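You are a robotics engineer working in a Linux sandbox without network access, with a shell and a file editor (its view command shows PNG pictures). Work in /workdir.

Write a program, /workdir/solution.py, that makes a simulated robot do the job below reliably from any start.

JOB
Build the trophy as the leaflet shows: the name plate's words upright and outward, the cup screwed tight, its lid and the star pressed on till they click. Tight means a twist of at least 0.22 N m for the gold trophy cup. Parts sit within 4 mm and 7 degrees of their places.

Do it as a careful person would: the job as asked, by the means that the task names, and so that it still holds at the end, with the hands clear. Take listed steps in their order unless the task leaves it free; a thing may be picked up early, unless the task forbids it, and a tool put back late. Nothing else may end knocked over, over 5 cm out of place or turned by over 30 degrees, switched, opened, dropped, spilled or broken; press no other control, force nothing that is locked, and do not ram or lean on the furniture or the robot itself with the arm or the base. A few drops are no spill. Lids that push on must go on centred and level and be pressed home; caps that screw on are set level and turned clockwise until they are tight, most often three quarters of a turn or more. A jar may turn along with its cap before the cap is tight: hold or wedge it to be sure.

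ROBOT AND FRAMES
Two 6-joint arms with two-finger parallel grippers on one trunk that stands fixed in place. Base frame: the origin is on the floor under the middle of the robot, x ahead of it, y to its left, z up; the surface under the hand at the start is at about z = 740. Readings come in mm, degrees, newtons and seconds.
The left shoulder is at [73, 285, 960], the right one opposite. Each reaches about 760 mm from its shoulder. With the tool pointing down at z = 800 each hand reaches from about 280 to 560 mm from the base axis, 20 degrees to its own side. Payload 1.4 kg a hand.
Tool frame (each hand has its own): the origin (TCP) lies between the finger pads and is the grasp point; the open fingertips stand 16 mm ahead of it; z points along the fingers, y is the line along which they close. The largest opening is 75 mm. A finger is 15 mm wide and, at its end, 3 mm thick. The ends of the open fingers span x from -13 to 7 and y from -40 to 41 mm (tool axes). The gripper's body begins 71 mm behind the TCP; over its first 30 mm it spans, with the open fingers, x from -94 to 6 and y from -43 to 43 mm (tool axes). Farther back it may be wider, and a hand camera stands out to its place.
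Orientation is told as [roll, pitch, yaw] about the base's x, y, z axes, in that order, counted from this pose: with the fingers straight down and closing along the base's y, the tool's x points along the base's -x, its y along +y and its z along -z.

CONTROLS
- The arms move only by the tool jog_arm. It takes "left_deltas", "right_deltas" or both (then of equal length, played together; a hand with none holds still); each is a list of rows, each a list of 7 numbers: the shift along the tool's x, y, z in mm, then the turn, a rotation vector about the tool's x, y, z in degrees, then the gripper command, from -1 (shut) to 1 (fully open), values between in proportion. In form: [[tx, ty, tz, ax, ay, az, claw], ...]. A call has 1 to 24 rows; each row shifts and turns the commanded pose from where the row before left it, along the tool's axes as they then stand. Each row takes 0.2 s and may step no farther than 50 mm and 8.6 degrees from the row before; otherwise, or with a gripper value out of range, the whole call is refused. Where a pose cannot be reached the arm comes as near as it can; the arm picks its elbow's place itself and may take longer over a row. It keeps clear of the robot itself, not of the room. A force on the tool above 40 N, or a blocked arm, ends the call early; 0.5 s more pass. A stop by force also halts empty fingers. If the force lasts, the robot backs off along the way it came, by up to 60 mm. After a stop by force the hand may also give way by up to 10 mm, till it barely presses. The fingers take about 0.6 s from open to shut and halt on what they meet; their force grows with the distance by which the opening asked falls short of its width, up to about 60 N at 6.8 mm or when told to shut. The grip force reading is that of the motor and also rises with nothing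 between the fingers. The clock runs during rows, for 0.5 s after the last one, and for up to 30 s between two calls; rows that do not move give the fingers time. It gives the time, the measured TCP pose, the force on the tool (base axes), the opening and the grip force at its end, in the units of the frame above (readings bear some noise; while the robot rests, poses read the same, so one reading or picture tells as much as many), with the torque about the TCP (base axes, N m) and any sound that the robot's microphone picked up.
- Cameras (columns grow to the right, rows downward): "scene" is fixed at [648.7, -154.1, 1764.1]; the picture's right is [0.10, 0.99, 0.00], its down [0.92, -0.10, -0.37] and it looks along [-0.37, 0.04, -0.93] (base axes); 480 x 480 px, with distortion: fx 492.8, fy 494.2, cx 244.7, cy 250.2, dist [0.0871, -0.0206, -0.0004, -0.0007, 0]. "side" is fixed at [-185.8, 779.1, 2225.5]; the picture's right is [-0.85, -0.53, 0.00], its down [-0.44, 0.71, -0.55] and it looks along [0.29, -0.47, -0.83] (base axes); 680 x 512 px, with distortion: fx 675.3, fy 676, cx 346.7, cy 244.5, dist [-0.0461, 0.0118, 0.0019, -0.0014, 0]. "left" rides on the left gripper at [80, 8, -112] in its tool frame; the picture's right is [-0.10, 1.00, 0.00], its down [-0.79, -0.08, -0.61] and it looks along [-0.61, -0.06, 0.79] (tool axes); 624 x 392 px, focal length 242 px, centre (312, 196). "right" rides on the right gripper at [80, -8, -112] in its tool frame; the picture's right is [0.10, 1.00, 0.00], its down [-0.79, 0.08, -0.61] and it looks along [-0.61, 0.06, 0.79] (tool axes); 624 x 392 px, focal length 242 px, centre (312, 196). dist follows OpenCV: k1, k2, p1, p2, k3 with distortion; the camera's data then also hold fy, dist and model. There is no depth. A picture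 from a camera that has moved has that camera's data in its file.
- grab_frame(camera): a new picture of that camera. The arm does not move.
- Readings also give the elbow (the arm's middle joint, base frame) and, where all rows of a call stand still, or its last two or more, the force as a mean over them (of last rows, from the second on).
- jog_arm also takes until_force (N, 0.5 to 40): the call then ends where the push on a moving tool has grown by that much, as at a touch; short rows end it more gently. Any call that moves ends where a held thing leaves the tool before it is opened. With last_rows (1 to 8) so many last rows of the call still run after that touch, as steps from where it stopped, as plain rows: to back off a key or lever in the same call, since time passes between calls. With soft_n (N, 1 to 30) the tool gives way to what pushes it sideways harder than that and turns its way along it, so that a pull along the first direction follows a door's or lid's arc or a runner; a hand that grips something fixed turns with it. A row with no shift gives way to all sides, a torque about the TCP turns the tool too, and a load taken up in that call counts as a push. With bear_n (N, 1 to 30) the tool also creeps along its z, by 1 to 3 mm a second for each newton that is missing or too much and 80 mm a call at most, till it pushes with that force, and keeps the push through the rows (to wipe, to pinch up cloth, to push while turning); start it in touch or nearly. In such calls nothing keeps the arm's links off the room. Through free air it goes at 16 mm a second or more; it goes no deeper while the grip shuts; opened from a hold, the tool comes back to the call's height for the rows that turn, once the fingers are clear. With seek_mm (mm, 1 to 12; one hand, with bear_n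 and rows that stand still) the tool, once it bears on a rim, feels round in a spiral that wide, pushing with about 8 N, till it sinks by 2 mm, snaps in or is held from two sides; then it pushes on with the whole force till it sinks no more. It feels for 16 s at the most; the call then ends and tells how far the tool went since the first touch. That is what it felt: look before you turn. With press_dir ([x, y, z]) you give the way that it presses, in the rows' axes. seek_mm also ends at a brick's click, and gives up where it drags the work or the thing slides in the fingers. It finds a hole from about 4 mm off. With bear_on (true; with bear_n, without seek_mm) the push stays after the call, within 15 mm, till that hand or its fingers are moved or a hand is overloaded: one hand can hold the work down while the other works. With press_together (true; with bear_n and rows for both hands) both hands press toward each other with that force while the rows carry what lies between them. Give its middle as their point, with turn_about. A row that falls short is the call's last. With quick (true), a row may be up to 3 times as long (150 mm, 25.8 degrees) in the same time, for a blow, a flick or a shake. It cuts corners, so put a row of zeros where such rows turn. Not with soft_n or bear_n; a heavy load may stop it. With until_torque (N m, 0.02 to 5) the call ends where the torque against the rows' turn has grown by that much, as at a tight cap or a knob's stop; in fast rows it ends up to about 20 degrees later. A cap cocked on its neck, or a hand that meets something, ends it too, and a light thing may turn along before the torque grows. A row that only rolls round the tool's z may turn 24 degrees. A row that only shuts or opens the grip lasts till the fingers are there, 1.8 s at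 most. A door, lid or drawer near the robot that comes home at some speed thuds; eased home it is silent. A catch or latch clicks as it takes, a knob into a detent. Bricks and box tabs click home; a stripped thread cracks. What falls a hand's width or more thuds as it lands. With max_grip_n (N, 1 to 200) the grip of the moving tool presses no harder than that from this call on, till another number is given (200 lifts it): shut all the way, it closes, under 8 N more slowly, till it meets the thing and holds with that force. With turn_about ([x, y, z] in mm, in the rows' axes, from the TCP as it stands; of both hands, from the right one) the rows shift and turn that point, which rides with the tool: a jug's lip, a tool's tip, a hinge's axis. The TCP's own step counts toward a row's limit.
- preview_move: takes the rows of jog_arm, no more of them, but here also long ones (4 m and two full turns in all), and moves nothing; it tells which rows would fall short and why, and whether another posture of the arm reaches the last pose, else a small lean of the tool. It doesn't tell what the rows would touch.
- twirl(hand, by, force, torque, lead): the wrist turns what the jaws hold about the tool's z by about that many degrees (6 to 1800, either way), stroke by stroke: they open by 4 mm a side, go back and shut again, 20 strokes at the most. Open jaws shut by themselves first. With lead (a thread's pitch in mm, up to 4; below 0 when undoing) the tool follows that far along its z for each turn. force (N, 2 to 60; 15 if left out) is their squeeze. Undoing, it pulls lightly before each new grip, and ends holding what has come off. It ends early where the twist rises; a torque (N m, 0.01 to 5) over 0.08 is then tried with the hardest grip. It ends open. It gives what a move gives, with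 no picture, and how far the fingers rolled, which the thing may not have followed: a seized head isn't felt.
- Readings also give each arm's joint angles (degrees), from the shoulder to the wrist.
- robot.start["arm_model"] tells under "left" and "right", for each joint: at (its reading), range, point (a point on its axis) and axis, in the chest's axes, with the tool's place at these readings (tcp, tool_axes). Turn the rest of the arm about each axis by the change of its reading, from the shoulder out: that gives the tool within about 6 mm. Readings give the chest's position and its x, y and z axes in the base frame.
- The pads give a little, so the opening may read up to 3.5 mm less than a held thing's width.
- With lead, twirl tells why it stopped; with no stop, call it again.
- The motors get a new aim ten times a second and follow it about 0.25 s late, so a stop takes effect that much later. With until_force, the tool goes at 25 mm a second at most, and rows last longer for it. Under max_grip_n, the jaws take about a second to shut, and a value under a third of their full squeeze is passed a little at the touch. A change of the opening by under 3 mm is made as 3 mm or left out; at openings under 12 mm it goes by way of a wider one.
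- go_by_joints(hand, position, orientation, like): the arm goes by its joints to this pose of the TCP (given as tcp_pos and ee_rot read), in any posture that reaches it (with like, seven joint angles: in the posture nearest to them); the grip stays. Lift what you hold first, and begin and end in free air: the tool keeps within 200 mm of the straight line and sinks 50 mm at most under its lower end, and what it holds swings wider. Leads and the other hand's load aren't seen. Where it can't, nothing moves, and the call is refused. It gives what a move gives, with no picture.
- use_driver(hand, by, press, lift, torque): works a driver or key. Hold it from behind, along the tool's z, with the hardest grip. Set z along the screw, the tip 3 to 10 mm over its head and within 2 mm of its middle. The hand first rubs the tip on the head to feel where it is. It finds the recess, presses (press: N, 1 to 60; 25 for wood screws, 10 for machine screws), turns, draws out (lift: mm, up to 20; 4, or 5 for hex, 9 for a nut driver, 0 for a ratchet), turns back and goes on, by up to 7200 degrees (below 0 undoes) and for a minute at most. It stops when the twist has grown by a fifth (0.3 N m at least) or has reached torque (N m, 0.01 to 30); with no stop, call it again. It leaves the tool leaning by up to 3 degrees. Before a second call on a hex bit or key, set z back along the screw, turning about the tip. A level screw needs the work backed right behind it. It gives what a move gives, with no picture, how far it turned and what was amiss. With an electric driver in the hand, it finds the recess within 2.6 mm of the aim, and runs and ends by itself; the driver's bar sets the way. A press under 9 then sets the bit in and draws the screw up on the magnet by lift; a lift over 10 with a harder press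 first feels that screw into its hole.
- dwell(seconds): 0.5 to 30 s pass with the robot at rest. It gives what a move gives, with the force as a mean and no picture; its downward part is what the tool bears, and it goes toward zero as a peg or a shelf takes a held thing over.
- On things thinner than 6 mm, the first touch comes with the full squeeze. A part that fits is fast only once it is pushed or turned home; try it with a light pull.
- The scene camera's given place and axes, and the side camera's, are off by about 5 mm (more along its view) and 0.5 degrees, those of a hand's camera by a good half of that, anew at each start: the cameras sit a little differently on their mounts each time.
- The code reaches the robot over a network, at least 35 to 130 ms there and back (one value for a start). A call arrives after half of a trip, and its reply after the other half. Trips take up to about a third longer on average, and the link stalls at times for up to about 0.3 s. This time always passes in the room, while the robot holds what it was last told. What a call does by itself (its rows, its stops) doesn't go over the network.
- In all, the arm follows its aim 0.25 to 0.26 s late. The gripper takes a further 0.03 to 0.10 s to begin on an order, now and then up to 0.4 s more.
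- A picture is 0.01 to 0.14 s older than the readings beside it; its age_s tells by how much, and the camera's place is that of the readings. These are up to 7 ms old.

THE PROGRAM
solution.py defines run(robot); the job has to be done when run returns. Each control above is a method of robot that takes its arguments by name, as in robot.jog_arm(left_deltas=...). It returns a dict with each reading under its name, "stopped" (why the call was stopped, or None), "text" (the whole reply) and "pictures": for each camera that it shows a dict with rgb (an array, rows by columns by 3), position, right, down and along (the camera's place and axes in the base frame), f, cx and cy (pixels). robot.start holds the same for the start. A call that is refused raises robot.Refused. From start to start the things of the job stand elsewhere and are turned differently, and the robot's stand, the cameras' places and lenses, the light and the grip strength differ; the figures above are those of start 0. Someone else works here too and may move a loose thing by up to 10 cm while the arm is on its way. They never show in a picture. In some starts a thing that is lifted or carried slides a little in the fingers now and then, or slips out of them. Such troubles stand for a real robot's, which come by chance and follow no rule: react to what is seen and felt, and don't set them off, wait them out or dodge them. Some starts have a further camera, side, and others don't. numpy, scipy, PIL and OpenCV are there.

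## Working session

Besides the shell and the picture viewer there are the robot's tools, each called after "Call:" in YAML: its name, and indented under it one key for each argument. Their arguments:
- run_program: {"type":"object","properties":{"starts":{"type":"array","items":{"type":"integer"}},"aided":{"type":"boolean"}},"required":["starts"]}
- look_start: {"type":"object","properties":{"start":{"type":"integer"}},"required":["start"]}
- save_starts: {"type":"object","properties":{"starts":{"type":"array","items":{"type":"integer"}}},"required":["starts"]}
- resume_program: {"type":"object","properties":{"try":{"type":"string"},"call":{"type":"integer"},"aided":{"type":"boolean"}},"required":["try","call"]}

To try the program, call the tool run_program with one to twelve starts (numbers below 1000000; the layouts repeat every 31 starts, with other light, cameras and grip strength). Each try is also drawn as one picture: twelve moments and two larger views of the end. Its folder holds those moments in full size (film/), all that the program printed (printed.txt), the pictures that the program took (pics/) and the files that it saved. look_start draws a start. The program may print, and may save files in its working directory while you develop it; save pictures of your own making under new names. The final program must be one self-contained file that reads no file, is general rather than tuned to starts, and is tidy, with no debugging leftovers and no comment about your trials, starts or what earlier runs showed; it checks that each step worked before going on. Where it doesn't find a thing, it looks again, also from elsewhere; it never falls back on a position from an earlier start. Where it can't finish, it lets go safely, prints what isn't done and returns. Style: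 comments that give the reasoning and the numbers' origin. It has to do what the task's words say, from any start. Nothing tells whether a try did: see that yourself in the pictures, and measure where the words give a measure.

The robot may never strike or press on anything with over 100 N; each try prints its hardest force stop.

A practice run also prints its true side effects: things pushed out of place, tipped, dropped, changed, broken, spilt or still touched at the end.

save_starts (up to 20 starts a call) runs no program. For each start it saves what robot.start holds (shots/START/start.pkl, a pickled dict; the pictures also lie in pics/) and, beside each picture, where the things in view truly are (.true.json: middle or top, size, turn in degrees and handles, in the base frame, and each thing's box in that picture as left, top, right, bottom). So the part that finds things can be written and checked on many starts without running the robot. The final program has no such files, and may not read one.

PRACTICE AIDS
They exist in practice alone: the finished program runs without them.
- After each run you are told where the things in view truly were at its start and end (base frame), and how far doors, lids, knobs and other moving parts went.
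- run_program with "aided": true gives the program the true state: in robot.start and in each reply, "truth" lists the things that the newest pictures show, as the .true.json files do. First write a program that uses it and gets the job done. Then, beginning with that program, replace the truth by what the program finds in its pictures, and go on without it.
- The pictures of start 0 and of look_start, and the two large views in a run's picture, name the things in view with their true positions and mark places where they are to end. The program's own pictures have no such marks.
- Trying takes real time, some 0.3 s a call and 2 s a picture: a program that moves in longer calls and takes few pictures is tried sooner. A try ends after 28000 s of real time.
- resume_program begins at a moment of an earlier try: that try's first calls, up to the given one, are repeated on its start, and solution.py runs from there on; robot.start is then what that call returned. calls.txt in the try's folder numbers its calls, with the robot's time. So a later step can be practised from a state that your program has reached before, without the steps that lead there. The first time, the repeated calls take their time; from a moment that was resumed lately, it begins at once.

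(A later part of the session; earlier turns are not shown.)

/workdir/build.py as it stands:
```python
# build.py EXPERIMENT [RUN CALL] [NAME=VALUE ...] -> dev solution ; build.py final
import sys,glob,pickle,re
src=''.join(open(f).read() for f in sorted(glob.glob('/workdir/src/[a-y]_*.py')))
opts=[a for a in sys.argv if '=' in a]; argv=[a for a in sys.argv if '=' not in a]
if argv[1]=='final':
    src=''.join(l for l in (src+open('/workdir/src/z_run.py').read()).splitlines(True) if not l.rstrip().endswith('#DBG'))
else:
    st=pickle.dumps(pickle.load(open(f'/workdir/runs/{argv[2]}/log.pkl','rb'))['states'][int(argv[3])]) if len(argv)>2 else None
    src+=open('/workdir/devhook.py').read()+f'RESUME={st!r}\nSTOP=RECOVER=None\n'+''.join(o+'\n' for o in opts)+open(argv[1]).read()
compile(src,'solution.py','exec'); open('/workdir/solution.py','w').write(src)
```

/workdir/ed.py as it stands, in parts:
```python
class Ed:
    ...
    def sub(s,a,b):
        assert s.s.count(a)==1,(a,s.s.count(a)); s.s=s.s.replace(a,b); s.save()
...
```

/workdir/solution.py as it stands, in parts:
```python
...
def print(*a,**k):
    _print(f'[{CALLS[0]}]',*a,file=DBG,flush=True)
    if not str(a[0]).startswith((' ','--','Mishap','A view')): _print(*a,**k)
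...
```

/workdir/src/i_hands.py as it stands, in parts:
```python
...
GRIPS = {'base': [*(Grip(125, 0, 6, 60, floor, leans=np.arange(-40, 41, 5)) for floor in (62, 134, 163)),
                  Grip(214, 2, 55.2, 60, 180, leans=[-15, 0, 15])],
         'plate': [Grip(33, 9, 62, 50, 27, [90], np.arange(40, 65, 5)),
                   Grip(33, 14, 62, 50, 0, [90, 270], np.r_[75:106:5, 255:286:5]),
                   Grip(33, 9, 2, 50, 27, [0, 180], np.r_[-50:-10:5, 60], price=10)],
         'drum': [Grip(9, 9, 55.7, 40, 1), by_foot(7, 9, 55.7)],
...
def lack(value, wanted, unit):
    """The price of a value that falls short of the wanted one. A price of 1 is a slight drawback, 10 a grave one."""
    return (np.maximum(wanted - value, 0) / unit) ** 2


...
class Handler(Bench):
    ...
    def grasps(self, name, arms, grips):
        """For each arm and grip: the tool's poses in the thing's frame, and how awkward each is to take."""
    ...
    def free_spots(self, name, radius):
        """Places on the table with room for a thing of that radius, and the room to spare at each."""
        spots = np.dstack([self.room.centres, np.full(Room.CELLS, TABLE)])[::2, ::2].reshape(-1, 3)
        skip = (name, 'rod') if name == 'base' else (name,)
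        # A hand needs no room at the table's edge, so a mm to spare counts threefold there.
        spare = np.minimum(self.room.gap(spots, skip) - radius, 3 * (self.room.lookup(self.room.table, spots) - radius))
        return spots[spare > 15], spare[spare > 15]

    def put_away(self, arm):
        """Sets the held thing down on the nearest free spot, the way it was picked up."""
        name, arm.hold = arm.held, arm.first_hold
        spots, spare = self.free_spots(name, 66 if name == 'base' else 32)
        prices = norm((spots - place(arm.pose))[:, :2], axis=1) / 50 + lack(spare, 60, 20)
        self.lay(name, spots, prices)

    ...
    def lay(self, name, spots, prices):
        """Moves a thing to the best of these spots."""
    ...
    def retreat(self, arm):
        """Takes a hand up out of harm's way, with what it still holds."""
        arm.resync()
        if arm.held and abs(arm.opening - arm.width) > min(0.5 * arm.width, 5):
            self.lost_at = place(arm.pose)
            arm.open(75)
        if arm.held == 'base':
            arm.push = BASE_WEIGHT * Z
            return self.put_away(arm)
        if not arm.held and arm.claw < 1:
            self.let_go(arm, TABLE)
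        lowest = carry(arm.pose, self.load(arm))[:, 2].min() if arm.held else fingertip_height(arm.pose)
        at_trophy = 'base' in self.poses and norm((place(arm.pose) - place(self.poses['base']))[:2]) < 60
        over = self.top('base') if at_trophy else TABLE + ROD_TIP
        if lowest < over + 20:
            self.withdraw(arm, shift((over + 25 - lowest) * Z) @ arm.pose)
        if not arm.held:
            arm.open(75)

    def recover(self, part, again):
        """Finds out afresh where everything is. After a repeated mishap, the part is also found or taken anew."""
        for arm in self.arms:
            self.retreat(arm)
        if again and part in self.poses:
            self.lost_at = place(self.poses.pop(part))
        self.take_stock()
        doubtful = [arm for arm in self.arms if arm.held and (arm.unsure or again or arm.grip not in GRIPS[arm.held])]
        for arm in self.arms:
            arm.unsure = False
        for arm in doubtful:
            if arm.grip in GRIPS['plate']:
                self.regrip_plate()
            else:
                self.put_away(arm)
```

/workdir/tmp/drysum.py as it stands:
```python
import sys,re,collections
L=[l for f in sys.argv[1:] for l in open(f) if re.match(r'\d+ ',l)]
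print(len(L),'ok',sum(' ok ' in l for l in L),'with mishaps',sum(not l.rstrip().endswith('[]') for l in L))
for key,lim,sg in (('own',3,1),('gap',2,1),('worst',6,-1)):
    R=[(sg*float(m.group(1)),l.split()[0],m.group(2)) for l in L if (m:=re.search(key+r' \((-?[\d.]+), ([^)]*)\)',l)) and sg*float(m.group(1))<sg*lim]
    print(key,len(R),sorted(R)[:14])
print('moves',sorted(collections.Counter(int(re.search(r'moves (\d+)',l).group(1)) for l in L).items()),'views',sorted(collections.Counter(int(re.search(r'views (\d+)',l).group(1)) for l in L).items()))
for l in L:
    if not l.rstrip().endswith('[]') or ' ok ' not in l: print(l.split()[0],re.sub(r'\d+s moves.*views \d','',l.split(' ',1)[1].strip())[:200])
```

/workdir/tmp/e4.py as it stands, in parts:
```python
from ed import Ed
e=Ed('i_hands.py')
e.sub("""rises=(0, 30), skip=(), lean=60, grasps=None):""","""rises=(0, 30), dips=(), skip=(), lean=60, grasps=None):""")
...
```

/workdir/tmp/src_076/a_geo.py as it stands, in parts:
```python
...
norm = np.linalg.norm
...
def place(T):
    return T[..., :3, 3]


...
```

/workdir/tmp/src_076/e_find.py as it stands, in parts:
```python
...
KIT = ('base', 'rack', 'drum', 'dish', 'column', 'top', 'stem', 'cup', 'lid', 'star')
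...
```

```bash
cd /workdir && cat src/h_bench.py
```

```text
# ---------------------------------------------------------------------------------------------
# The bench: what is known of the things on it, and how to look at them.
# ---------------------------------------------------------------------------------------------

# Each part's pose in the finished trophy, from the leaflet and the parts' heights.
SEATS = {'plate': shift(0, -46.6, 5), 'drum': shift(0, 0, 30), 'dish': shift(0, 0, 48), 'column': shift(0, 0, 52),
         'top': shift(0, 0, 116), 'stem': shift(0, 0, 132), 'cup': shift(0, 0, 160), 'lid': shift(0, 0, 212),
         'star': shift(0, 0, 234)}

# Viewpoints for measuring an arm: bearing from the line to the parts, radius, height, tilt, swing, roll.
# They stay above the rod (z = 909) and bring every joint into play.
SURVEY = [(0, 250, 1000, 0, 0, 0), (22, 360, 965, 5, 0, -10), (28, 300, 970, 0, 0, -60), (15, 340, 980, 15, -30, -25),
          (0, 420, 965, 22, 0, 0), (-15, 340, 980, 15, 30, 25), (-25, 330, 970, 0, 0, 60), (-20, 370, 965, 5, 0, 10),
          (-8, 400, 965, 12, -15, 80), (8, 400, 965, 12, 15, -80), (0, 330, 1060, 20, 0, 0)]
# Viewpoints for finding things again: a few first, then more.
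OVERVIEWS = [[(0, 300, 980, 5, 0, 0), (20, 380, 965, 15, 0, 0), (-20, 380, 965, 15, 0, 0)],
             [(45, 280, 980, 0, 0, 0), (25, 300, 970, 0, 0, -70), (0, 200, 1000, -10, 0, 0), (-25, 300, 970, 0, 0, 70),
              (-45, 280, 980, 0, 0, 0), (0, 460, 965, 30, 0, 0)]]


class Bench:
    def __init__(self, robot):
        self.link = Link(robot)
        self.arms = [Arm(self.link, 'left'), Arm(self.link, 'right')]
        self.arms[0].other, self.arms[1].other = self.arms[::-1]
        self.room = Room()
        self.lost_at = 400 * X                  # where a thing last left the fingers unbidden
        self.poses, self.built = {}, {}         # poses of the loose things, and of the parts on the base in its frame
        self.clicked = set()                    # the parts that were heard to click home

    def model(self, name):
        if name == 'base':
            return sum((MODELS[part].moved(seat) for part, seat in self.built.items()), MODELS['base'])
        return MODELS[name]

    def top(self, name):
        return carry(self.poses[name], self.model(name).points)[:, 2].max()

    def lies(self, name):
        return name in self.poses and self.poses[name][2, 2] < 0.9

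    def raised(self, name):
        """Whether a thing is off the table: the plate in its slot, or a part that has fallen onto another thing."""
        return name in self.poses and carry(self.poses[name], MODELS[name].points)[:, 2].min() > TABLE + 3

    def neighbours(self, point, but):
        """The things that may hide something near that point."""
        return sum((self.model(name).moved(T) for name, T in self.poses.items()
                    if name not in but and norm(place(T) - point) < 170), Model())

    def note(self, name, pose):
        """Records where a thing now stands (None: nowhere), for finding it and for keeping clear of it."""
        posts = self.room.posts
        for key in (name, 'rod') if name == 'base' else (name,):
            self.poses.pop(key, None)
            posts.pop(key, None)
        if pose is None:
            return
        self.poses[name] = pose
        if name == 'base':
            stack = max([0] + [seat[2, 3] + MODELS[part].points[:, 2].max() for part, seat in self.built.items()])
            posts[name] = [(*carry(pose, [x, y, 0])[:2], 34, TABLE + 41) for x in (-22, 22) for y in (-25, 22)]
            posts['rod'] = [(*pose[:2, 3], 10, TABLE + ROD_TIP), (*pose[:2, 3], 29, TABLE + stack)]
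        elif name in ('stand', 'plate') and not self.lies(name):
            length, radius = (58, 24) if name == 'stand' else (24, 10)
            posts[name] = [(*carry(pose, MODELS[name].middle + x * X)[:2], radius, self.top(name))
                           for x in np.linspace(-length, length, 5)]
        else:
            middle = carry(pose, MODELS[name].middle)[:2]
            radius = norm(carry(pose, MODELS[name].points)[:, :2] - middle, axis=1).max()
            posts[name] = [(*middle, radius, self.top(name))]

    def load(self, arm):
        """Some points on the held thing, in the tool frame."""
        if arm.held:
            points = self.model(arm.held).points
            return carry(arm.hold, points[::len(points) // 60 + 1])

    def travel(self, arm, goal):
        q = arm.rig.joints(goal)
        if leeway(q) < 0:
            raise Trouble(f'the {arm.name} arm cannot reach that far')
        arm.swing(self.room.route(arm, q, self.load(arm)), 22 if arm.held else 36)

    def park(self, arm):
        """Takes an arm high and to its own side, out of the other's way."""
        home = facing(arm.side, polar(arm.side, 22 * arm.side, 270, 1070), 25)
        if norm(place(arm.pose) - place(home)) > 25:
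            self.travel(arm, home)

    def visit(self, arm, goal):
        """Goes to a viewpoint and yields its picture, unless there is no way."""
        try:
            self.travel(arm, goal)
        except Trouble as trouble:
            print(f'A viewpoint is left out: {trouble}.')
        else:
            yield self.observe(arm)

    def tour(self, arm, target, viewpoints):
        """Pictures of the table round the target from the viewpoints, raised where they aren't free."""
        for bearing, radius, z, tilt, swing, roll in viewpoints:
            for higher in range(0, 150, 25):
                point = polar(arm.side, heading(target - shoulder(arm.side)) + bearing, radius - higher / 2, z + higher)
                goal = facing(arm.side, point, tilt + higher / 10) @ turn(X, -swing) @ turn(Z, -roll)
                q = arm.rig.joints(goal)
                if leeway(q) > 2 and self.room.clearance(arm, q, arm.opening, self.load(arm)) > 20:
                    yield from self.visit(arm, goal)
                    break

    def circle_round(self, arm, point):
        """Pictures of a point from up to four sides, past what stands over it."""
        eyes = np.vstack([circle(radius, z, 24) for radius in (140, 190) for z in (260, 310)])
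        wrists = (turn(Y, -np.array([0, 15, 30]))[:, None] @ DOWN @ turn(Z, np.arange(-90, 91, 30))).reshape(-1, 4, 4)
        toward = heading(point - shoulder(arm.side))
        tools = shift(point) @ turn(Z, toward) @ shift(eyes)[:, None] @ wrists @ shift(-place(arm.rig.mount))
        x, y, z = np.moveaxis(place(inverse(tools @ arm.rig.mount) @ shift(point)), -1, 0)
        q = arm.rig.joints(tools)
        # The fingers cover the lower half of the picture.
        able = (abs(x / z) < 0.8) & (abs(y / z + 0.28) < 0.2) & (leeway(q) > 3)
        able &= self.room.clearance(arm, q, arm.opening, self.load(arm)) > 25
        for bearing in (90, 180, 270, 0):
            off = abs(wrap(heading(eyes.T) - bearing))[:, None]
            cost = np.where(able & (off < 45), off / 30 + abs(q[..., 5]) / 60 + abs(x / z) + z / 100, np.inf)
            if cost.min() < np.inf:
                yield from self.visit(arm, tools[np.unravel_index(cost.argmin(), cost.shape)])

    def survey(self):
        """Finds the kit, and measures both arms against it."""
        for arm in self.arms:
            arm.resync()
            arm.open(75)
        # Until the things are known, nothing may sweep lower than the rod's tip.
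        self.room.posts['unknown'] = [(450, 0, 600, TABLE + ROD_TIP)]
        for arm in self.arms:
            self.park(arm)
        scene = View(self.link.robot.grab_frame(camera='scene')['pictures']['scene'])
        marks = scene.on_level(small_blobs(scene), TABLE + 12)
        marks = marks[(marks[:, 0] > 180) & (norm(marks[:, :2], axis=1) < 850)]
        if len(marks) < 3:
            raise Trouble('the parts are not in view')
        surveys = {}
        for arm in self.arms:
            views = surveys[arm.rig] = list(self.tour(arm, np.median(marks, 0), SURVEY))
            self.park(arm)
            arm.table_hue = np.median([view.table_hue for view in views], 0)
            arm.rig.measure_mount(views[::2])
            for view in views:
                arm.covered(view)
            align_roughly(arm.rig, views, marks)
        views = [view.posed(rig.camera(view.reading)) for rig in surveys for view in surveys[rig]]
        poses = identify({name: sum((sightings(view, name, MODELS[name]) for view in views), []) for name in KIT})
        calibrate(surveys, poses)
        del self.room.posts['unknown']
        self.enter(poses)
        self.room.chart([scene] + [view.posed(rig.camera(view.reading)) for rig in surveys for view in surveys[rig]])
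        if len(poses) < len(KIT):
            self.take_stock()

    def enter(self, poses):
        for name, pose in poses.items():
            if name == 'rack':
                self.note('plate', pose @ PLATE_IN_STAND)
            self.note('stand' if name == 'rack' else name, pose)

    def lookouts(self, doubtful):
        """Tours that may show the things in the list, which shrinks meanwhile: (arm, target, viewpoints)."""
        for viewpoints, rank in ((OVERVIEWS[0], 0), (OVERVIEWS[0], 1), (OVERVIEWS[1], 0), (OVERVIEWS[1], 1)):
            done = []
            for name in list(doubtful):
                target = place(self.poses[name]) if name in self.poses else self.lost_at
                arm = sorted(self.arms, key=lambda arm: norm(target - shoulder(arm.side)) + 400 * bool(arm.held))[rank]
                bearing = heading(target - shoulder(arm.side))
                covered = any(other is arm and abs(bearing - earlier) < 25 for other, earlier in done)
                if name in doubtful and not covered:
                    done.append((arm, bearing))
                    yield arm, target, viewpoints

    def take_stock(self):
        """Looks round, from more and more places, till every loose thing is accounted for."""
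        settled = [*self.built, *(arm.held for arm in self.arms)]
        doubtful = [name for name in ('base', *SEATS, 'stand') if name not in settled]
        seen, views = {}, []
        # A thing that has been moved may be anywhere within 100 mm of where it was.
        self.room.posts['unknown'] = [(x, y, radius + 100, top) for name in (*doubtful, 'rod')
                                      for x, y, radius, top in self.room.posts.get(name, ())]
        try:
            for arm, target, viewpoints in self.lookouts(doubtful):
                self.park(arm.other)
                for view in self.tour(arm, target, viewpoints):
                    views.append(view)
                    doubtful[:] = [name for name in doubtful if not self.confirm(view, name)]
                    if not doubtful:
                        return
                racked = {'stand', 'plate'} <= set(doubtful) and ('plate' in self.poses) == ('stand' in self.poses)
                racked &= not self.lies('plate')
                sought = [name for name in doubtful if not (racked and name in ('stand', 'plate'))] + ['rack'] * racked
                found = self.search(views, sought, [name for name in self.poses if name not in doubtful], seen)
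                print('    stock', doubtful, {n: place(self.poses.get(n, np.eye(4))) for n in found})  #DBG
                found += ['stand', 'plate'] * ('rack' in found)
                doubtful[:] = [name for name in doubtful if name not in found]
        finally:
            del self.room.posts['unknown']
        if set(doubtful) - {'stand'}:
            raise Trouble(f'not to be found: {", ".join(doubtful)}')

    def search(self, views, sought, sure, seen):
        """Notes the sought things that the pictures show besides the sure ones, and returns their names.

        seen keeps each thing's sightings in each picture from one search to the next.
        """
        for view, name in itertools.product(views, sure):
            covered = view.paint(self.model(name).moved(self.poses[name]), np.zeros_like(view.labels)) > 0
            # A part may have come down on the stand, so there only the wood is left out of account.
            view.labels[covered & ((view.labels == GOLD) | (name != 'stand'))] = UNSEEN
        for name, view in itertools.product(sought, views):
            if (name, view) not in seen:
                # What seems to lie well off the table is a picture in the leaflet.
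                seen[name, view] = [(score, T) for score, T in sightings(view, name, self.model(name), fallen=True)
                                    if self.room.lookup(self.room.table, carry(T, MODELS[name].middle)) > -25]
        found = identify({name: sum((seen[name, view] for view in views), []) for name in sought},
                         [carry(self.poses[name], MODELS[name].middle)[:2] for name in sure if name != 'stand'])
        self.enter(found)
        for name in set(found) & set(SEATS):
            self.note(name, self.true_rest(views, name))
        return list(found)

    def true_rest(self, views, name):
        """A part that was found close to another thing may lie on it or lean on it, or be back in its slot."""
        model, flat = MODELS[name], self.poses[name]
        if self.room.gap(carry(flat, model.points), (name, 'unknown')).min() > 10:
            return flat
        others = self.neighbours(place(flat), (name,))

        def borne_out(T):
            fits = [view.fit(model, T, (3, 3, 1.5, 0.15, 0.15, 3), 6, others) for view in views]
            return sum(merit(view, model, fit) ** 2 for view, fit in zip(views, fits))

        free, poses = fit_together(views, model, flat, others), [flat]
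        if carry(free, model.middle)[2] > carry(flat, model.middle)[2] + 4:
            poses.append(free)
        if name == 'plate' and 'stand' in self.poses:
            poses.append(self.poses['stand'] @ PLATE_IN_STAND)
        print('    rests', [(carry(T, model.middle), round(angle(T[2, :3], flat[2, :3])), round(borne_out(T), 2)) for T in poses])  #DBG
        # The rest on the table is the likeliest, unless it would reach well in under another thing.
        buried = others.hides(carry(flat, 0.75 * model.points + 0.25 * model.middle), place(flat) + 1e4 * Z).any()
        pose = max(poses, key=lambda T: borne_out(T) * (1 if T is not flat else 0.7 if buried else 1.2))
        if name == 'plate' and pose[2, 2] < 0.9:
            # Either long edge may count as the upper one, by whose ends it is taken: the freer one does.
            pose = max(pose, pose @ about(model.middle, turn(Y, 180)),
                       key=lambda T: self.room.gap(carry(T, [[-38, 0, 33], [38, 0, 33]]), (name, 'unknown')).min())
        return pose

    def confirm(self, view, name):
        """Whether a picture shows a thing where it was noted or, if it is astray, on its seat in the trophy."""
        if name in self.poses:
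            return self.sight(view, name) is not None
        due = next(part for part in SEATS if part not in self.built)
        if name != due or 'base' not in self.poses or not self.seated(view, name, self.seat(name)):
            return False
        if name in ('lid', 'star') and name not in self.clicked:
            self.note(name, self.poses['base'] @ self.seat(name))
        else:
            self.build(name, self.seat(name))
        return True

    @staticmethod
    def seat(name):
        """Where a part comes to rest when it is put on; the cup then stands on its thread."""
        return shift(THREAD * (name == 'cup') * Z) @ SEATS[name]

    def build(self, name, seat):
        self.built[name] = seat
        self.note(name, None)
        self.note('base', self.poses['base'])

    def seated(self, view, name, seat):
        """Whether a picture shows the part on that seat, within the 4 mm that are allowed."""
        model, whole = MODELS[name], copy.copy(view)
        whole.cover = view.cover + model.moved(self.poses['base'] @ seat)
        base = self.sight(whole, 'base')
        base = self.poses['base'] if base is None else base
        trophy = self.model('base')
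        fit = view.fit(model, base @ seat, (0.7, 0.7, 4, 0.5, 0.5, 0.5), 6, trophy.moved(base))
        # Edges that the trophy has without the part prove nothing: the lid's rim looks like the cup's.
        anyway = view.pixels(carry(base, view.contour(trophy, base, view.cover)[:, :3]))
        weights = fit.weights * (cdist(fit.pixels, anyway).min(1, initial=99) > 3)
        support = weights @ fit.agreement / (weights.sum() + 8)
        print('    seated', name, round(fit.support, 2), round(support, 2), round(weights.sum()), round(merit(view, model, fit), 2), place(inverse(base @ seat) @ fit.pose))  #DBG
        height = place(inverse(base @ seat) @ fit.pose)[2]
        return support > 0.5 and merit(view, model, fit) > 0.2 and -3 < height < 5

    def observe(self, arm):
        """Takes a picture, and measures in it how the held thing sits in the fingers."""
        view = arm.look()
        if arm.held:
            fit = self.fit_held(arm, view.posed(arm.rig.mount))
            print('    hold', arm.held, round(fit.support, 2), place(fit.pose) - place(arm.hold), rotvec(fit.pose @ inverse(arm.hold)), arm.opening)  #DBG
            if fit.support > (0.25 if arm.held == 'base' else 0.4):
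                arm.hold = fit.pose
            else:
                arm.unsure = True
            held = self.model(arm.held).moved(view.pose @ inverse(arm.rig.mount) @ arm.hold)
            view.cover += held
            view.paint(held, view.labels, colour=UNSEEN)
        return view

    def fit_held(self, arm, view):
        """The jaws centre a thing, but it may slide down the pads and swivel between them."""
        model, pads = self.model(arm.held), arm.grip.pads
        turns = {'base': (0.2, 0.4, 0.2), 'plate': (0.2, 0.4, 0.2), 'star': (3, 2, 3)}.get(arm.held, (0.2, 2, 0.2))
        fit = view.fit(model, arm.hold, (2, 1.5, 1.5, *turns), 8, pivot=pads)
        if arm.held == 'base' or fit.support > 0.6:
            return fit
        # An outline looks much the same at another tilt, so a sudden swivel is only believed if all else fails.
        swivels = (0,) if fit.support > 0.45 and arm.held != 'star' else (0, 10, -10, 20, -20, 32, -32, 45, -45)
        down = -arm.pose[2, :3] * [1, 0, 1]
        spread = (2, 1.5, 1.5, turns[0], 5 if len(swivels) > 1 else turns[1], turns[2])
        guesses = [shift(slide * down) @ about(carry(arm.hold, pads), turn(Y, degrees)) @ arm.hold
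                   for slide in (0, 8, 16, 24) for degrees in swivels]
        other = max((view.fit(model, guess, spread, 8, pivot=pads) for guess in guesses),
                    key=lambda other: merit(view, model, other) - norm(rotvec(other.pose @ inverse(arm.hold))) / 1000)
        change = other.pose @ inverse(fit.pose)
        print('    other', round(fit.support, 2), round(other.support, 2), rotvec(change), carry(other.pose, pads) - carry(fit.pose, pads))  #DBG
        moved = abs(rotvec(change)[1]) > 6 or norm(carry(other.pose, pads) - carry(fit.pose, pads)) > 4
        return other if moved and other.support > fit.support + 0.05 else fit

    def read_plate(self, arm):
        """1 if the held plate shows its words upright, -1 if upside down, 0 if it shows its blank back."""
        view = self.observe(arm).posed(arm.rig.mount)
        z, x = np.mgrid[3:35.1:0.5, -26:26.1:0.5]
        pixels = view.pixels(carry(arm.hold, np.dstack([x, 0 * x - 1, z])))
        face = cv2.remap(view.rgb.mean(2) + 5, pixels.astype(np.float32), None, cv2.INTER_LINEAR)
        # Ink is what is darker than its surroundings. The words darken the face by 6 to 14 percent, and as
        # their capitals stand over the small letters, their centre lies about 3 mm above the plate's.
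        ink = np.maximum(0.94 - face / cv2.morphologyEx(face, cv2.MORPH_CLOSE, np.ones((15, 15))), 0)
        print('    words', ink.mean(), np.average(z - 19, weights=ink + 1e-9))  #DBG
        return np.sign((ink * (z - z.mean())).sum()) if ink.mean() > 0.03 else 0

    def sight(self, view, name):
        """The pose that a picture gives a thing near its noted place, or None if it isn't there."""
        model, guess, company = self.model(name), self.poses[name], (name,)
        if name == 'plate' and not self.lies(name):
            model, company = MODELS['rack'].moved(inverse(PLATE_IN_STAND)), ('plate', 'stand')
        others = self.neighbours(place(guess), company)
        spin = 0.02 if name in ROUND and abs(guess[2, 2]) > 0.99 else 8
        for reach in (12, 30):
            fit = view.fit(model, guess, (10, 10, 1.5, 0.15, 0.15, spin), reach, others)
            print('    sight', name, round(fit.support, 2), round(merit(view, model, fit), 2), place(fit.pose) - place(guess), rotvec(fit.pose @ inverse(guess)))  #DBG
            if merit(view, model, fit) > 0.5 and norm(place(fit.pose) - place(guess)) < 22:
                turned = turn(Z, rotvec(fit.pose @ inverse(guess))[2]) @ guess
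                self.note(name, at([*fit.pose[:2, 3], guess[2, 3]], turned))
                return fit.pose
        return None

    def read_heading(self, arm):
        """Finds afresh which way the trophy faces. Only its foot tells: the rest looks alike from all sides."""
        foot = MODELS['base'] + MODELS['plate'].moved(SEATS['plate'])
        stack = Model(*self.model('base').pieces[len(foot.pieces):])
        headings, evidence, base = np.arange(0, 360, 0.5), [], self.poses['base']
        self.park(arm.other)
        for view in self.circle_round(arm, place(base)):
            found = view.best_fit(stack, base, (10, 10, 1.5, 0.15, 0.15, 0.02), (10, 25))
            print('    stack', round(found.support, 2), place(found.pose) - place(base))  #DBG
            if found.support > 0.5:
                base = at([*found.pose[:2, 3], TABLE], base)
                fits = [view.fit(foot, found.pose @ turn(Z, a), (2, 2, 1.5, 0.15, 0.15, 8), 0, stack.moved(found.pose))
                        for a in range(0, 360, 10)]
                # By chance, marble and shadows bear out about 0.3 of the edges.
                votes = [max(fit.weights @ (fit.agreement - 0.3), 0) *
                         np.exp(-(wrap(headings - heading(fit.pose[:3, 0])) / 4) ** 2) for fit in fits]
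                evidence.append(np.max(votes, 0))
                print('    foot', [(round(float(headings[k])), round(evidence[-1][k])) for k in range(720) if evidence[-1][k] > max(1, evidence[-1][k - 1], evidence[-1][(k + 1) % 720])])  #DBG
        if not evidence:
            raise Trouble('the base is not where it was')
        self.note('base', shift(place(base)) @ turn(Z, headings[np.sum(evidence, 0).argmax()]))
        print('  heading', wrap(heading(self.poses['base'][:3, 0]))); tr(self, 'base')  #DBG

    def locate(self, arm, name):
        """A thing's pose, from a fresh picture."""
        view = self.observe(arm)
        if arm.unsure:
            raise Trouble(f'the {arm.held} is not in the fingers as it should be')
        pose = self.sight(view, name)
        if pose is None:
            raise Trouble(f'the {name} is not where it was')
        if name == 'base' and 'cup' in self.built:
            # A camera that is a degree askew sees foot and rim 4 mm out of line, and the rim is what counts.
            head = sum((MODELS[part].moved(self.built[part]) for part in ('cup', 'lid') if part in self.built), Model())
            fit = view.best_fit(head, pose, (3, 3, 1, 0.15, 0.15, 0.02), (0, 9))
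            print('    head', round(fit.support, 2), place(fit.pose) - place(pose))  #DBG
            pose = fit.pose if fit.support > 0.55 else pose
        return pose
```

```bash
cd /workdir && cat src/f_arm.py src/z_run.py; sed -n 283,328p src/j_job.py
```

```text
# ---------------------------------------------------------------------------------------------
# Moving one arm. Its joints are soft and stick, so moves are worked out joint by joint.
# ---------------------------------------------------------------------------------------------

class Trouble(Exception):
    """A step did not go as it should."""


class Link:
    """The robot and its newest readings."""

    def __init__(self, robot):
        self.robot, self.reply = robot, robot.start

    def call(self, control, **arguments):
        self.reply = getattr(self.robot, control)(**arguments)
        return self.reply


class Arm:
    # Measured per joint: the angle by which it stops short of its aim, the play of its gear
    # to either side, and its stiffness in N m per degree.
    DRAG = np.array([0.24, 0.4, 0.48, 0.5, 0.46, 0.39])
    DRAG_PER_MM = np.array([0, 0.001, 0, 0, 0, 0])      # the shoulder's grows with the reach
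    PLAY = np.array([0.13, 0.02, 0, 0, 0.09, 0.05])
    STIFFNESS = np.array([1.4, 1.4, 1.4, 0.175, 0.175, 0.175])
    SCATTER = np.array([0.12, 0.2, 0.2, 0.17, 0.14, 0.14])     # degrees by which its stop varies

    def __init__(self, link, name):
        self.link, self.name, self.side = link, name, 1 if name == 'left' else -1
        self.rig, self.table_hue = Rig(self.side), None
        self.held, self.hold = None, None       # the thing in the fingers and its pose in the tool frame
        self.grip, self.first_hold = None, None     # how it was gripped, and its pose then
        self.unsure = False                     # whether its present pose is in doubt
        self.claw, self.heard = 1.0, ''
        self.width = 0.0                        # the opening at which the jaws last came to a halt
        self.push = np.zeros(3)                 # force that the tool is to exert, in N
        self.bias, self.play = np.array([0, 0, 1.0, 0, 0, 0]), np.zeros(6)
        self.command = self.motors

    def read(self, key):
        return np.array(self.link.reply[f'{self.name}_{key}'], float)

    @property
    def motors(self):
        rotation = Rotation.from_euler('xyz', self.read('ee_rot'), degrees=True).as_rotvec(degrees=True)
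        return solve_joints(self.side, shift(self.read('tcp_pos')) @ twist(rotation) @ DOWN)

    @property
    def q(self):
        return self.motors + self.play

    @property
    def pose(self):
        return self.rig.tool(self.q)

    @property
    def opening(self):
        return float(self.read('opening'))

    @property
    def force(self):
        return np.array(self.link.reply.get(f'{self.name}_mean force', self.read('contact_force')), float)

    def resync(self):
        """Rows count from the commanded pose, which can't be read: this sets it to the present one."""
        self.command, self.push = self.motors, np.zeros(3)
        try:
            self.link.call('go_by_joints', hand=self.name, position=self.read('tcp_pos').tolist(),
                           orientation=self.read('ee_rot').tolist(), like=self.read('joint angles').tolist())
        except self.link.robot.Refused:
            pass

    def rows(self, commands):
        """The jog rows that lead through these joint commands, within a row's 50 mm and 8.6 degrees."""
        rows = []
        for a, b in zip([self.command, *commands], commands):
            step = inverse(chain(self.side, a)[0]) @ chain(self.side, b)[0]
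            count = int(max(norm(place(step)) / 42, norm(rotvec(step)) / 7.5)) + 1
            poses = chain(self.side, np.linspace(a, b, count + 1))[0]
            steps = inverse(poses[:-1]) @ poses[1:]
            rows += np.c_[place(steps), rotvec(steps), np.full(len(steps), self.claw)].tolist()
        return rows

    def send(self, commands, rest=1, **options):
        rows = self.rows(commands) + [[0, 0, 0, 0, 0, 0, self.claw]] * rest
        self.command = commands[-1] if len(commands) else self.command
        for first in range(0, len(rows), 24):
            before = self.motors
            reply = self.link.call('jog_arm', **{f'{self.name}_deltas': rows[first:first + 24]}, **options)
            self.play = np.clip(self.play - (self.motors - before), -self.PLAY, self.PLAY)
            self.heard += str(reply.get('heard') or '')
            short = [key for key in reply if key.startswith(self.name) and 'out of reach' in key]
            if reply['stopped'] or short:
                self.resync()
                raise Trouble(f'the {self.name} arm stopped: {reply["stopped"] or short[0]}')

    def jacobian(self, q, point=(0, 0, 0)):
        """Shift of a point of the tool frame (mm) and turn of the tool (degrees) for a degree of each joint."""
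        tool, places, axes = chain(self.side, q + self.rig.errors[:6])
        return np.c_[np.radians(np.cross(axes, carry(tool, point) - places)), axes].T

    def follow(self, path, free=True, rest=1):
        """Leads the joints through these angles, each aimed past its goal by its drag.

        In free air, part of what is left of the error goes into the tool's bias for the next moves.
        """
        start, last, motors = self.q, self.q, self.motors
        way, commands = np.zeros(6), []
        for q in path:
            moves = abs(q - last) > 0.1
            way, last = np.where(moves, np.sign(q - last), way), np.where(moves, q, last)
            J = self.jacobian(q)
            aim = last + (self.DRAG + self.DRAG_PER_MM * np.degrees(norm(J[:2, 0])) + self.PLAY) * way
            # A force is made by aiming each joint off by its share of the torque, so the tool stays put.
            trim = np.degrees(J[:3].T) / 1000 @ self.push / self.STIFFNESS
            trim += np.linalg.solve(J.T @ J + 0.1 * np.eye(6), J.T @ self.bias)
            commands.append(np.where(way, aim, motors) + trim)
        self.send(commands, rest)
        if free:
            self.bias += 0.25 * J @ (np.clip(last - self.q, -0.8, 0.8) * (abs(self.q - start) > 0.2))

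    def swing(self, corners, pace):
        """Goes through the joint angles in corners, starting and ending gently; pace in mm a row."""
        corners = np.vstack([self.q, corners])
        tools = chain(self.side, corners)[0]
        lengths = np.maximum(norm(np.diff(place(tools), axis=0), axis=1), 5 * abs(np.diff(corners, axis=0)).max(1))
        along = np.r_[0, np.cumsum(lengths + 1e-3)]
        stations = along[-1] * (1 - np.cos(np.linspace(0, np.pi, int(1.5 * along[-1] / pace) + 3)[1:])) / 2
        self.follow(np.array([np.interp(stations, along, column) for column in corners.T]).T)

    def line(self, *goals, pace=15, free=True):
        """Moves the tool straight to a goal pose; of several, at once to the first and then on through the rest."""
        corners, poses = goals if len(goals) > 1 else [self.pose, *goals], []
        for a, b in zip(corners, corners[1:]):
            count = int(max(norm(place(b) - place(a)), 2 * norm(rotvec(b @ inverse(a)))) / pace) + 1
            poses += [between(a, b, k / count) for k in range(1, count + 1)]
        path = self.rig.joints(np.array([*goals[:-1][:1], *poses]))
        if leeway(path).min() < -1:
            raise Trouble(f'the {self.name} arm cannot reach that far')
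        self.follow(path, free)

    def nudge(self, goal, point=None, pace=3, free=True, weights=(1, 1, 1, 0.6, 0.6, 0.3)):
        """A small move that brings a point of the tool frame where the goal pose puts it.

        Each joint that moves adds its scatter, so the set of joints is taken that promises the
        least error; weights count it in mm and degrees. Tells whether any move was worth making.
        """
        pose, point = self.pose, np.zeros(3) if point is None else point
        wanted = np.r_[carry(goal, point) - carry(pose, point), rotvec(goal @ inverse(pose))] * weights
        J = self.jacobian(self.q, point) * np.array(weights)[:, None]
        # Elbow and wrist stop less surely as the arm straightens.
        scatter = self.SCATTER * (1 + np.array([0, 0, 1, 1, 0, 0]) * (max(80 - self.q[2], 0) / 30) ** 2)
        options = []
        for used in itertools.product((0, 1), repeat=6):
            step = np.linalg.lstsq(J * used, wanted, rcond=None)[0]
            if (abs(step) > 0.11).sum() == sum(used) and leeway(self.q + step) > min(0, leeway(self.q)) - 0.5:
                options.append((norm(J @ step - wanted) ** 2 + norm(J * used * scatter) ** 2, step))
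        step = min(options, key=lambda option: option[0])[1]
        if abs(step).max() < 0.1:
            return False
        self.follow(np.linspace(self.q, self.q + step, int(norm(wanted[:3]) / pace) + 2)[1:], free)
        return True

    def settle(self, goal, point=None, tries=3, **options):
        """Gets as near to the goal pose as the joints' friction allows."""
        if norm(place(goal) - place(self.pose)) > 12 or norm(rotvec(goal @ inverse(self.pose))) > 4:
            self.line(goal)
        for _ in range(tries):
            if not self.nudge(goal, point, **options):
                break

    def press(self, newtons):
        """Bears down with that force, where the tool is."""
        self.push = -newtons * Z
        self.follow([self.q], free=False, rest=3)

    def open(self, width):
        self.claw = float(np.clip(width / 37.5 - 1, -1, 1))
        self.held, self.hold, self.unsure = None, None, False
        self.send([], 2)

    def shut(self, newtons):
        # A joint that is still aimed past its goal would creep on at the jaws' jolt.
        self.follow([self.q], free=False, rest=0)
        self.claw = -1.0
        self.send([], 3, max_grip_n=newtons)
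        self.width = self.opening
        return self.width

    def look(self):
        """A picture from the hand's camera, posed in the base frame, with the hand's own cover marked."""
        view = View(self.link.robot.grab_frame(camera=self.name)['pictures'][self.name], self.table_hue)
        view.reading, view.pose = self.q, self.rig.camera(self.q)
        return self.covered(view)

    def covered(self, view):
        view.cover = (fingers(self.opening, 1) + PALM).moved(view.pose @ inverse(self.rig.mount))
        view.paint(view.cover, view.labels, colour=UNSEEN)
        return view


def run(robot):
    job = Job(robot)
    steps = job.steps()
    try:
        while steps:
            job.attempt(*steps[0][1:])
            print(f'Done: {steps.pop(0)[0]}.')
    except Trouble as trouble:
        print(f'Giving up, {trouble}. Not done: {"; ".join(step[0] for step in steps)}.')
    finally:
        job.stand_clear()
        """Leads a part down the rod to its seat, or till the rod's tip is 8 mm from the palm."""
        self.ensure_site()
        arm, entry = self.bring(name, ROD_TIP, 25)
        mark('over ' + name)  #DBG
        entry = self.find_hole(arm, entry)
        tool = entry @ inverse(arm.hold)
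        room = (carry(inverse(tool), place(entry))[2] + 71 - 8) / -tool[2, 2]       # the palm is 71 mm behind the TCP
        self.lower(arm, entry, min(ROD_TIP - SEATS[name][2, 3], room))
        self.release(arm, SEATS[name])

    def slip_into_dish(self, arm, entry, side):
        """Dips the column's foot on that side into the dish, whose round wall centres it. Tells whether it went in.

        Tapped on the rim, the column would swivel between the pads. At a slant of 8 degrees, the most that
        the rod inside allows, that edge is 2.7 mm lower than its middle and goes in without a touch.
        """
        way = side * arm.pose[:3, 1] * [1, 1, 0]

        def pose(along, down, slant):
            edge = place(entry) + 19.5 * way
            return shift(along * way - down * Z) @ about(edge, twist(slant * np.cross(Z, way))) @ entry

        self.present(arm, pose(-7, -3, 8))
        self.lead(arm, pose(-7, 3.5, 8))
        print('    dipped', place(arm.pose @ arm.hold) - place(entry), arm.force)  #DBG
        self.lead(arm, pose(3.5, 4, 8))
        print('    wall', place(arm.pose @ arm.hold) - place(entry), arm.force)  #DBG
        self.lead(arm, pose(3.5, 4, 8), pose(3, 5, 0), pose(1, 9, 0))
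        print('    down', place(arm.pose @ arm.hold) - place(entry), arm.force)  #DBG
        return (place(entry) - place(arm.pose @ arm.hold))[2] > 4.5

    def place_column(self):
        """The column is wide enough to go over the rod unaided, but has to find the dish, whose rim is 8 mm high."""
        self.ensure_site()
        arm, entry = self.bring('column', ROD_TIP, 25)
        mark('over column')  #DBG
        rim = SEATS['column'][2, 3] + 8
        for side, aside in zip((1, -1) * 4, (0, 0, 2, -2, -2, 2, 4, -4)):
            self.lead(arm, at([*entry[:2, 3], TABLE + rim + 10], entry), pace=8)
            entry = at(carry(self.locate(arm, 'base'), rim * Z) + aside * np.cross(arm.pose[:3, 1], Z), entry)
            if self.slip_into_dish(arm, entry, side):
                return self.release(arm, SEATS['column'])
        arm.unsure = True
        raise Trouble('the column does not go into the dish')

    # --- The cup, its lid and the star ---------------------------------------------------------
```

```bash
cd /workdir && export OMP_NUM_THREADS=1 OPENBLAS_NUM_THREADS=1; grep -n "^KIT\|^ROUND\|^TILTS" src/*.py; python - <<'EOF'
from ed import Ed
e=Ed('i_hands.py')
e.sub('''    def recover(self, part, again):
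''','''    def clear_way(self, name):
        """Moves aside the loose parts that keep both hands from a thing, the nearest first."""
        here = place(self.poses[name])
        distances = {part: norm(place(T) - here) for part, T in self.poses.items() if part in KIT[2:] and part != name}
        for part in sorted(distances, key=distances.get):
            # A leaning hand, with its camera, overhangs the table by up to 200 mm.
            if distances[part] > 200 or any(len(taking) for *_, taking in self.grasps(name, self.arms, GRIPS[name])):
                return
            spots, spare = self.free_spots(part, 32)
            self.lay(part, spots, lack(norm(spots - here, axis=1), 300, 30) + lack(spare, 80, 20))

    def recover(self, part, again):
''')
e.sub('''            else:
                self.put_away(arm)
''','''            else:
                self.put_away(arm)
        if part in self.poses:
            self.clear_way(part)
''')
EOF
python dry.py 88 89 v 2>&1 | cut -c1-200 | head -40
```

```text
src/c_parts.py:53:TILTS = {'drum': [90], 'dish': [180], 'column': [90], 'top': [180], 'stem': [99, 180], 'cup': [72, 180], 'lid': [134]}
src/e_find.py:8:KIT = ('base', 'rack', 'drum', 'dish', 'column', 'top', 'stem', 'cup', 'lid', 'star')
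src/e_find.py:9:ROUND = KIT[2:-1]
Mishap: there is no way to bring the plate to its holder.
 insert_plate
  move drum left 0.2 [340. 400. 740.] -105.00000000000001 9.999999999999998
  move column left 0.0 [320.  60. 740.] -14.999999999999996 0.0
  move base right 1.1 [ 340. -120.  740.] -149.99999999999997 9.999999999999998
  move drum left 4.8 [480. -60. 740.] -165.00000000000003 20.000000000000004
  bring drum right 0.0 0 333
  bring dish right 0.0 0 333
  bring column right 0.2 10 333
  bring top right 0.0 0 333
  bring stem right 0.0 5 333
  bring cup right 0.6 20 333
  bring lid right 0.4 15 330
  pass 19.9 [397.18  61.   866.04] [ 19.77  24.16 147.83 -66.1   46.12 -16.82] [ 36.07  30.65  90.26  32.68  45.67 -70.98]
  bring star right 0.8 22 330

88 ok 8s moves 4 worst (0.8, 'star') own (32, 'drum', 'fetch<move') gap (13, 'column', 'settle<present') views 4 ['there is no way to bring the plate to its holder.']
```

```bash
cd /workdir && export OMP_NUM_THREADS=1 OPENBLAS_NUM_THREADS=1; (timeout 560 python dry.py 140 220 > tmp/dry_d.txt 2>&1) & (timeout 560 python dry.py 220 300 > tmp/dry_e.txt 2>&1); wait; python tmp/drysum.py tmp/dry_d.txt tmp/dry_e.txt | cut -c1-400 | tail -30
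```

```text
150 ok 150 with mishaps 0
own 2 [(-5.0, '186', "'dish', 'withdraw<let_go'"), (2.0, '155', "'column', 'withdraw<let_go'")]
gap 6 [(-16.0, '170', "'name', 'travel<fetch'"), (-16.0, '201', "'name', 'travel<fetch'"), (-16.0, '232', "'name', 'travel<fetch'"), (-16.0, '263', "'name', 'travel<fetch'"), (-16.0, '294', "'name', 'travel<fetch'"), (1.0, '190', "'star', 'settle<hand_over'")]
worst 0 []
moves [(1, 11), (2, 22), (3, 28), (4, 40), (5, 21), (6, 20), (7, 6), (8, 1), (9, 1)] views [(3, 1), (4, 149)]
```

```bash
cd /workdir && python build.py final && wc solution.py && grep -n "DBG\|tr(\|mark(\|traceback\|pickle\|open(" solution.py | grep -v "\.open(\|def open" ; awk 'length>120' solution.py | wc -l; python -m pyflakes solution.py 2>&1 | head; rm -rf tmp/src_078; cp -r src tmp/src_078; cp solution.py tmp/final_078.py; python - <<'EOF'
used=set(range(31))|{35,53,85,117,149,182,186,224,260,292,336,370,387,1024,1025,1026,1027,1028,1029,1031,1032,1033,1034,1051,1053}
print([(2015+k, (2015+k)%31) for k in (22,30,1,5,2,15,16,19,26,28,12,7)])
EOF
head -60 solution.py
```

```text
  2494  16957 132935 solution.py
861:        self.reply = getattr(self.robot, control)(**arguments)
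937:            self.heard += str(reply.get('heard') or '')
0
python3.13: No module named pyflakes
[(2037, 22), (2045, 30), (2016, 1), (2020, 5), (2017, 2), (2030, 15), (2031, 16), (2034, 19), (2041, 26), (2043, 28), (2027, 12), (2022, 7)]
"""Builds the trophy with two soft arms and their hand cameras.

The arms read their poses some millimetres and degrees off, while the parts have about 1 mm of play. So:
1. Both arms look at the kit from several postures, which finds the parts and measures the arms' errors.
2. Each part is looked at again from close by before it is taken, and in the fingers afterwards.
3. The last millimetres are felt out: the plate along the block, the other parts by light taps.
4. A picture checks each part on its seat; the twist tells that the cup is tight, and a click that
   lid and star are home. After any mishap the robot takes stock and begins that step anew.
"""

import copy
import itertools
from collections import namedtuple
from functools import cached_property

import cv2
import numpy as np
from scipy.optimize import linear_sum_assignment
from scipy.spatial.distance import cdist
from scipy.spatial.transform import Rotation

# ---------------------------------------------------------------------------------------------
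# Geometry. Poses are 4 x 4 matrices; lengths are in mm, angles in degrees.
# ---------------------------------------------------------------------------------------------

TABLE = 740.0                                   # height of the work top, from the job sheet
X, Y, Z = np.eye(3)
DOWN = np.diag([-1.0, 1.0, -1.0, 1.0])          # the tool's axes at roll = pitch = yaw = 0
norm = np.linalg.norm


def shift(*offset):
    """A translation, given as three numbers or as a vector; an array of vectors gives an array of poses."""
    offset = np.asarray(offset[0] if len(offset) == 1 else offset, float)
    T = np.tile(np.eye(4), (*offset.shape[:-1], 1, 1))
    T[..., :3, 3] = offset
    return T


def turn(axis, degrees):
    """A rotation about a unit axis; an array of angles gives an array of poses."""
    a = np.radians(degrees)[..., None, None]
    K = np.zeros((4, 4))
    K[:3, :3] = np.cross(np.eye(3), axis)
    return np.eye(4) + np.sin(a) * K + (1 - np.cos(a)) * (K @ K)


def twist(vector):
    """The rotation with this rotation vector."""
    T = np.eye(4)
    T[:3, :3] = Rotation.from_rotvec(vector, degrees=True).as_matrix()
    return T


def rotvec(T):
    return Rotation.from_matrix(T[..., :3, :3]).as_rotvec(degrees=True)


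def inverse(T):
    return np.linalg.inv(T)
```

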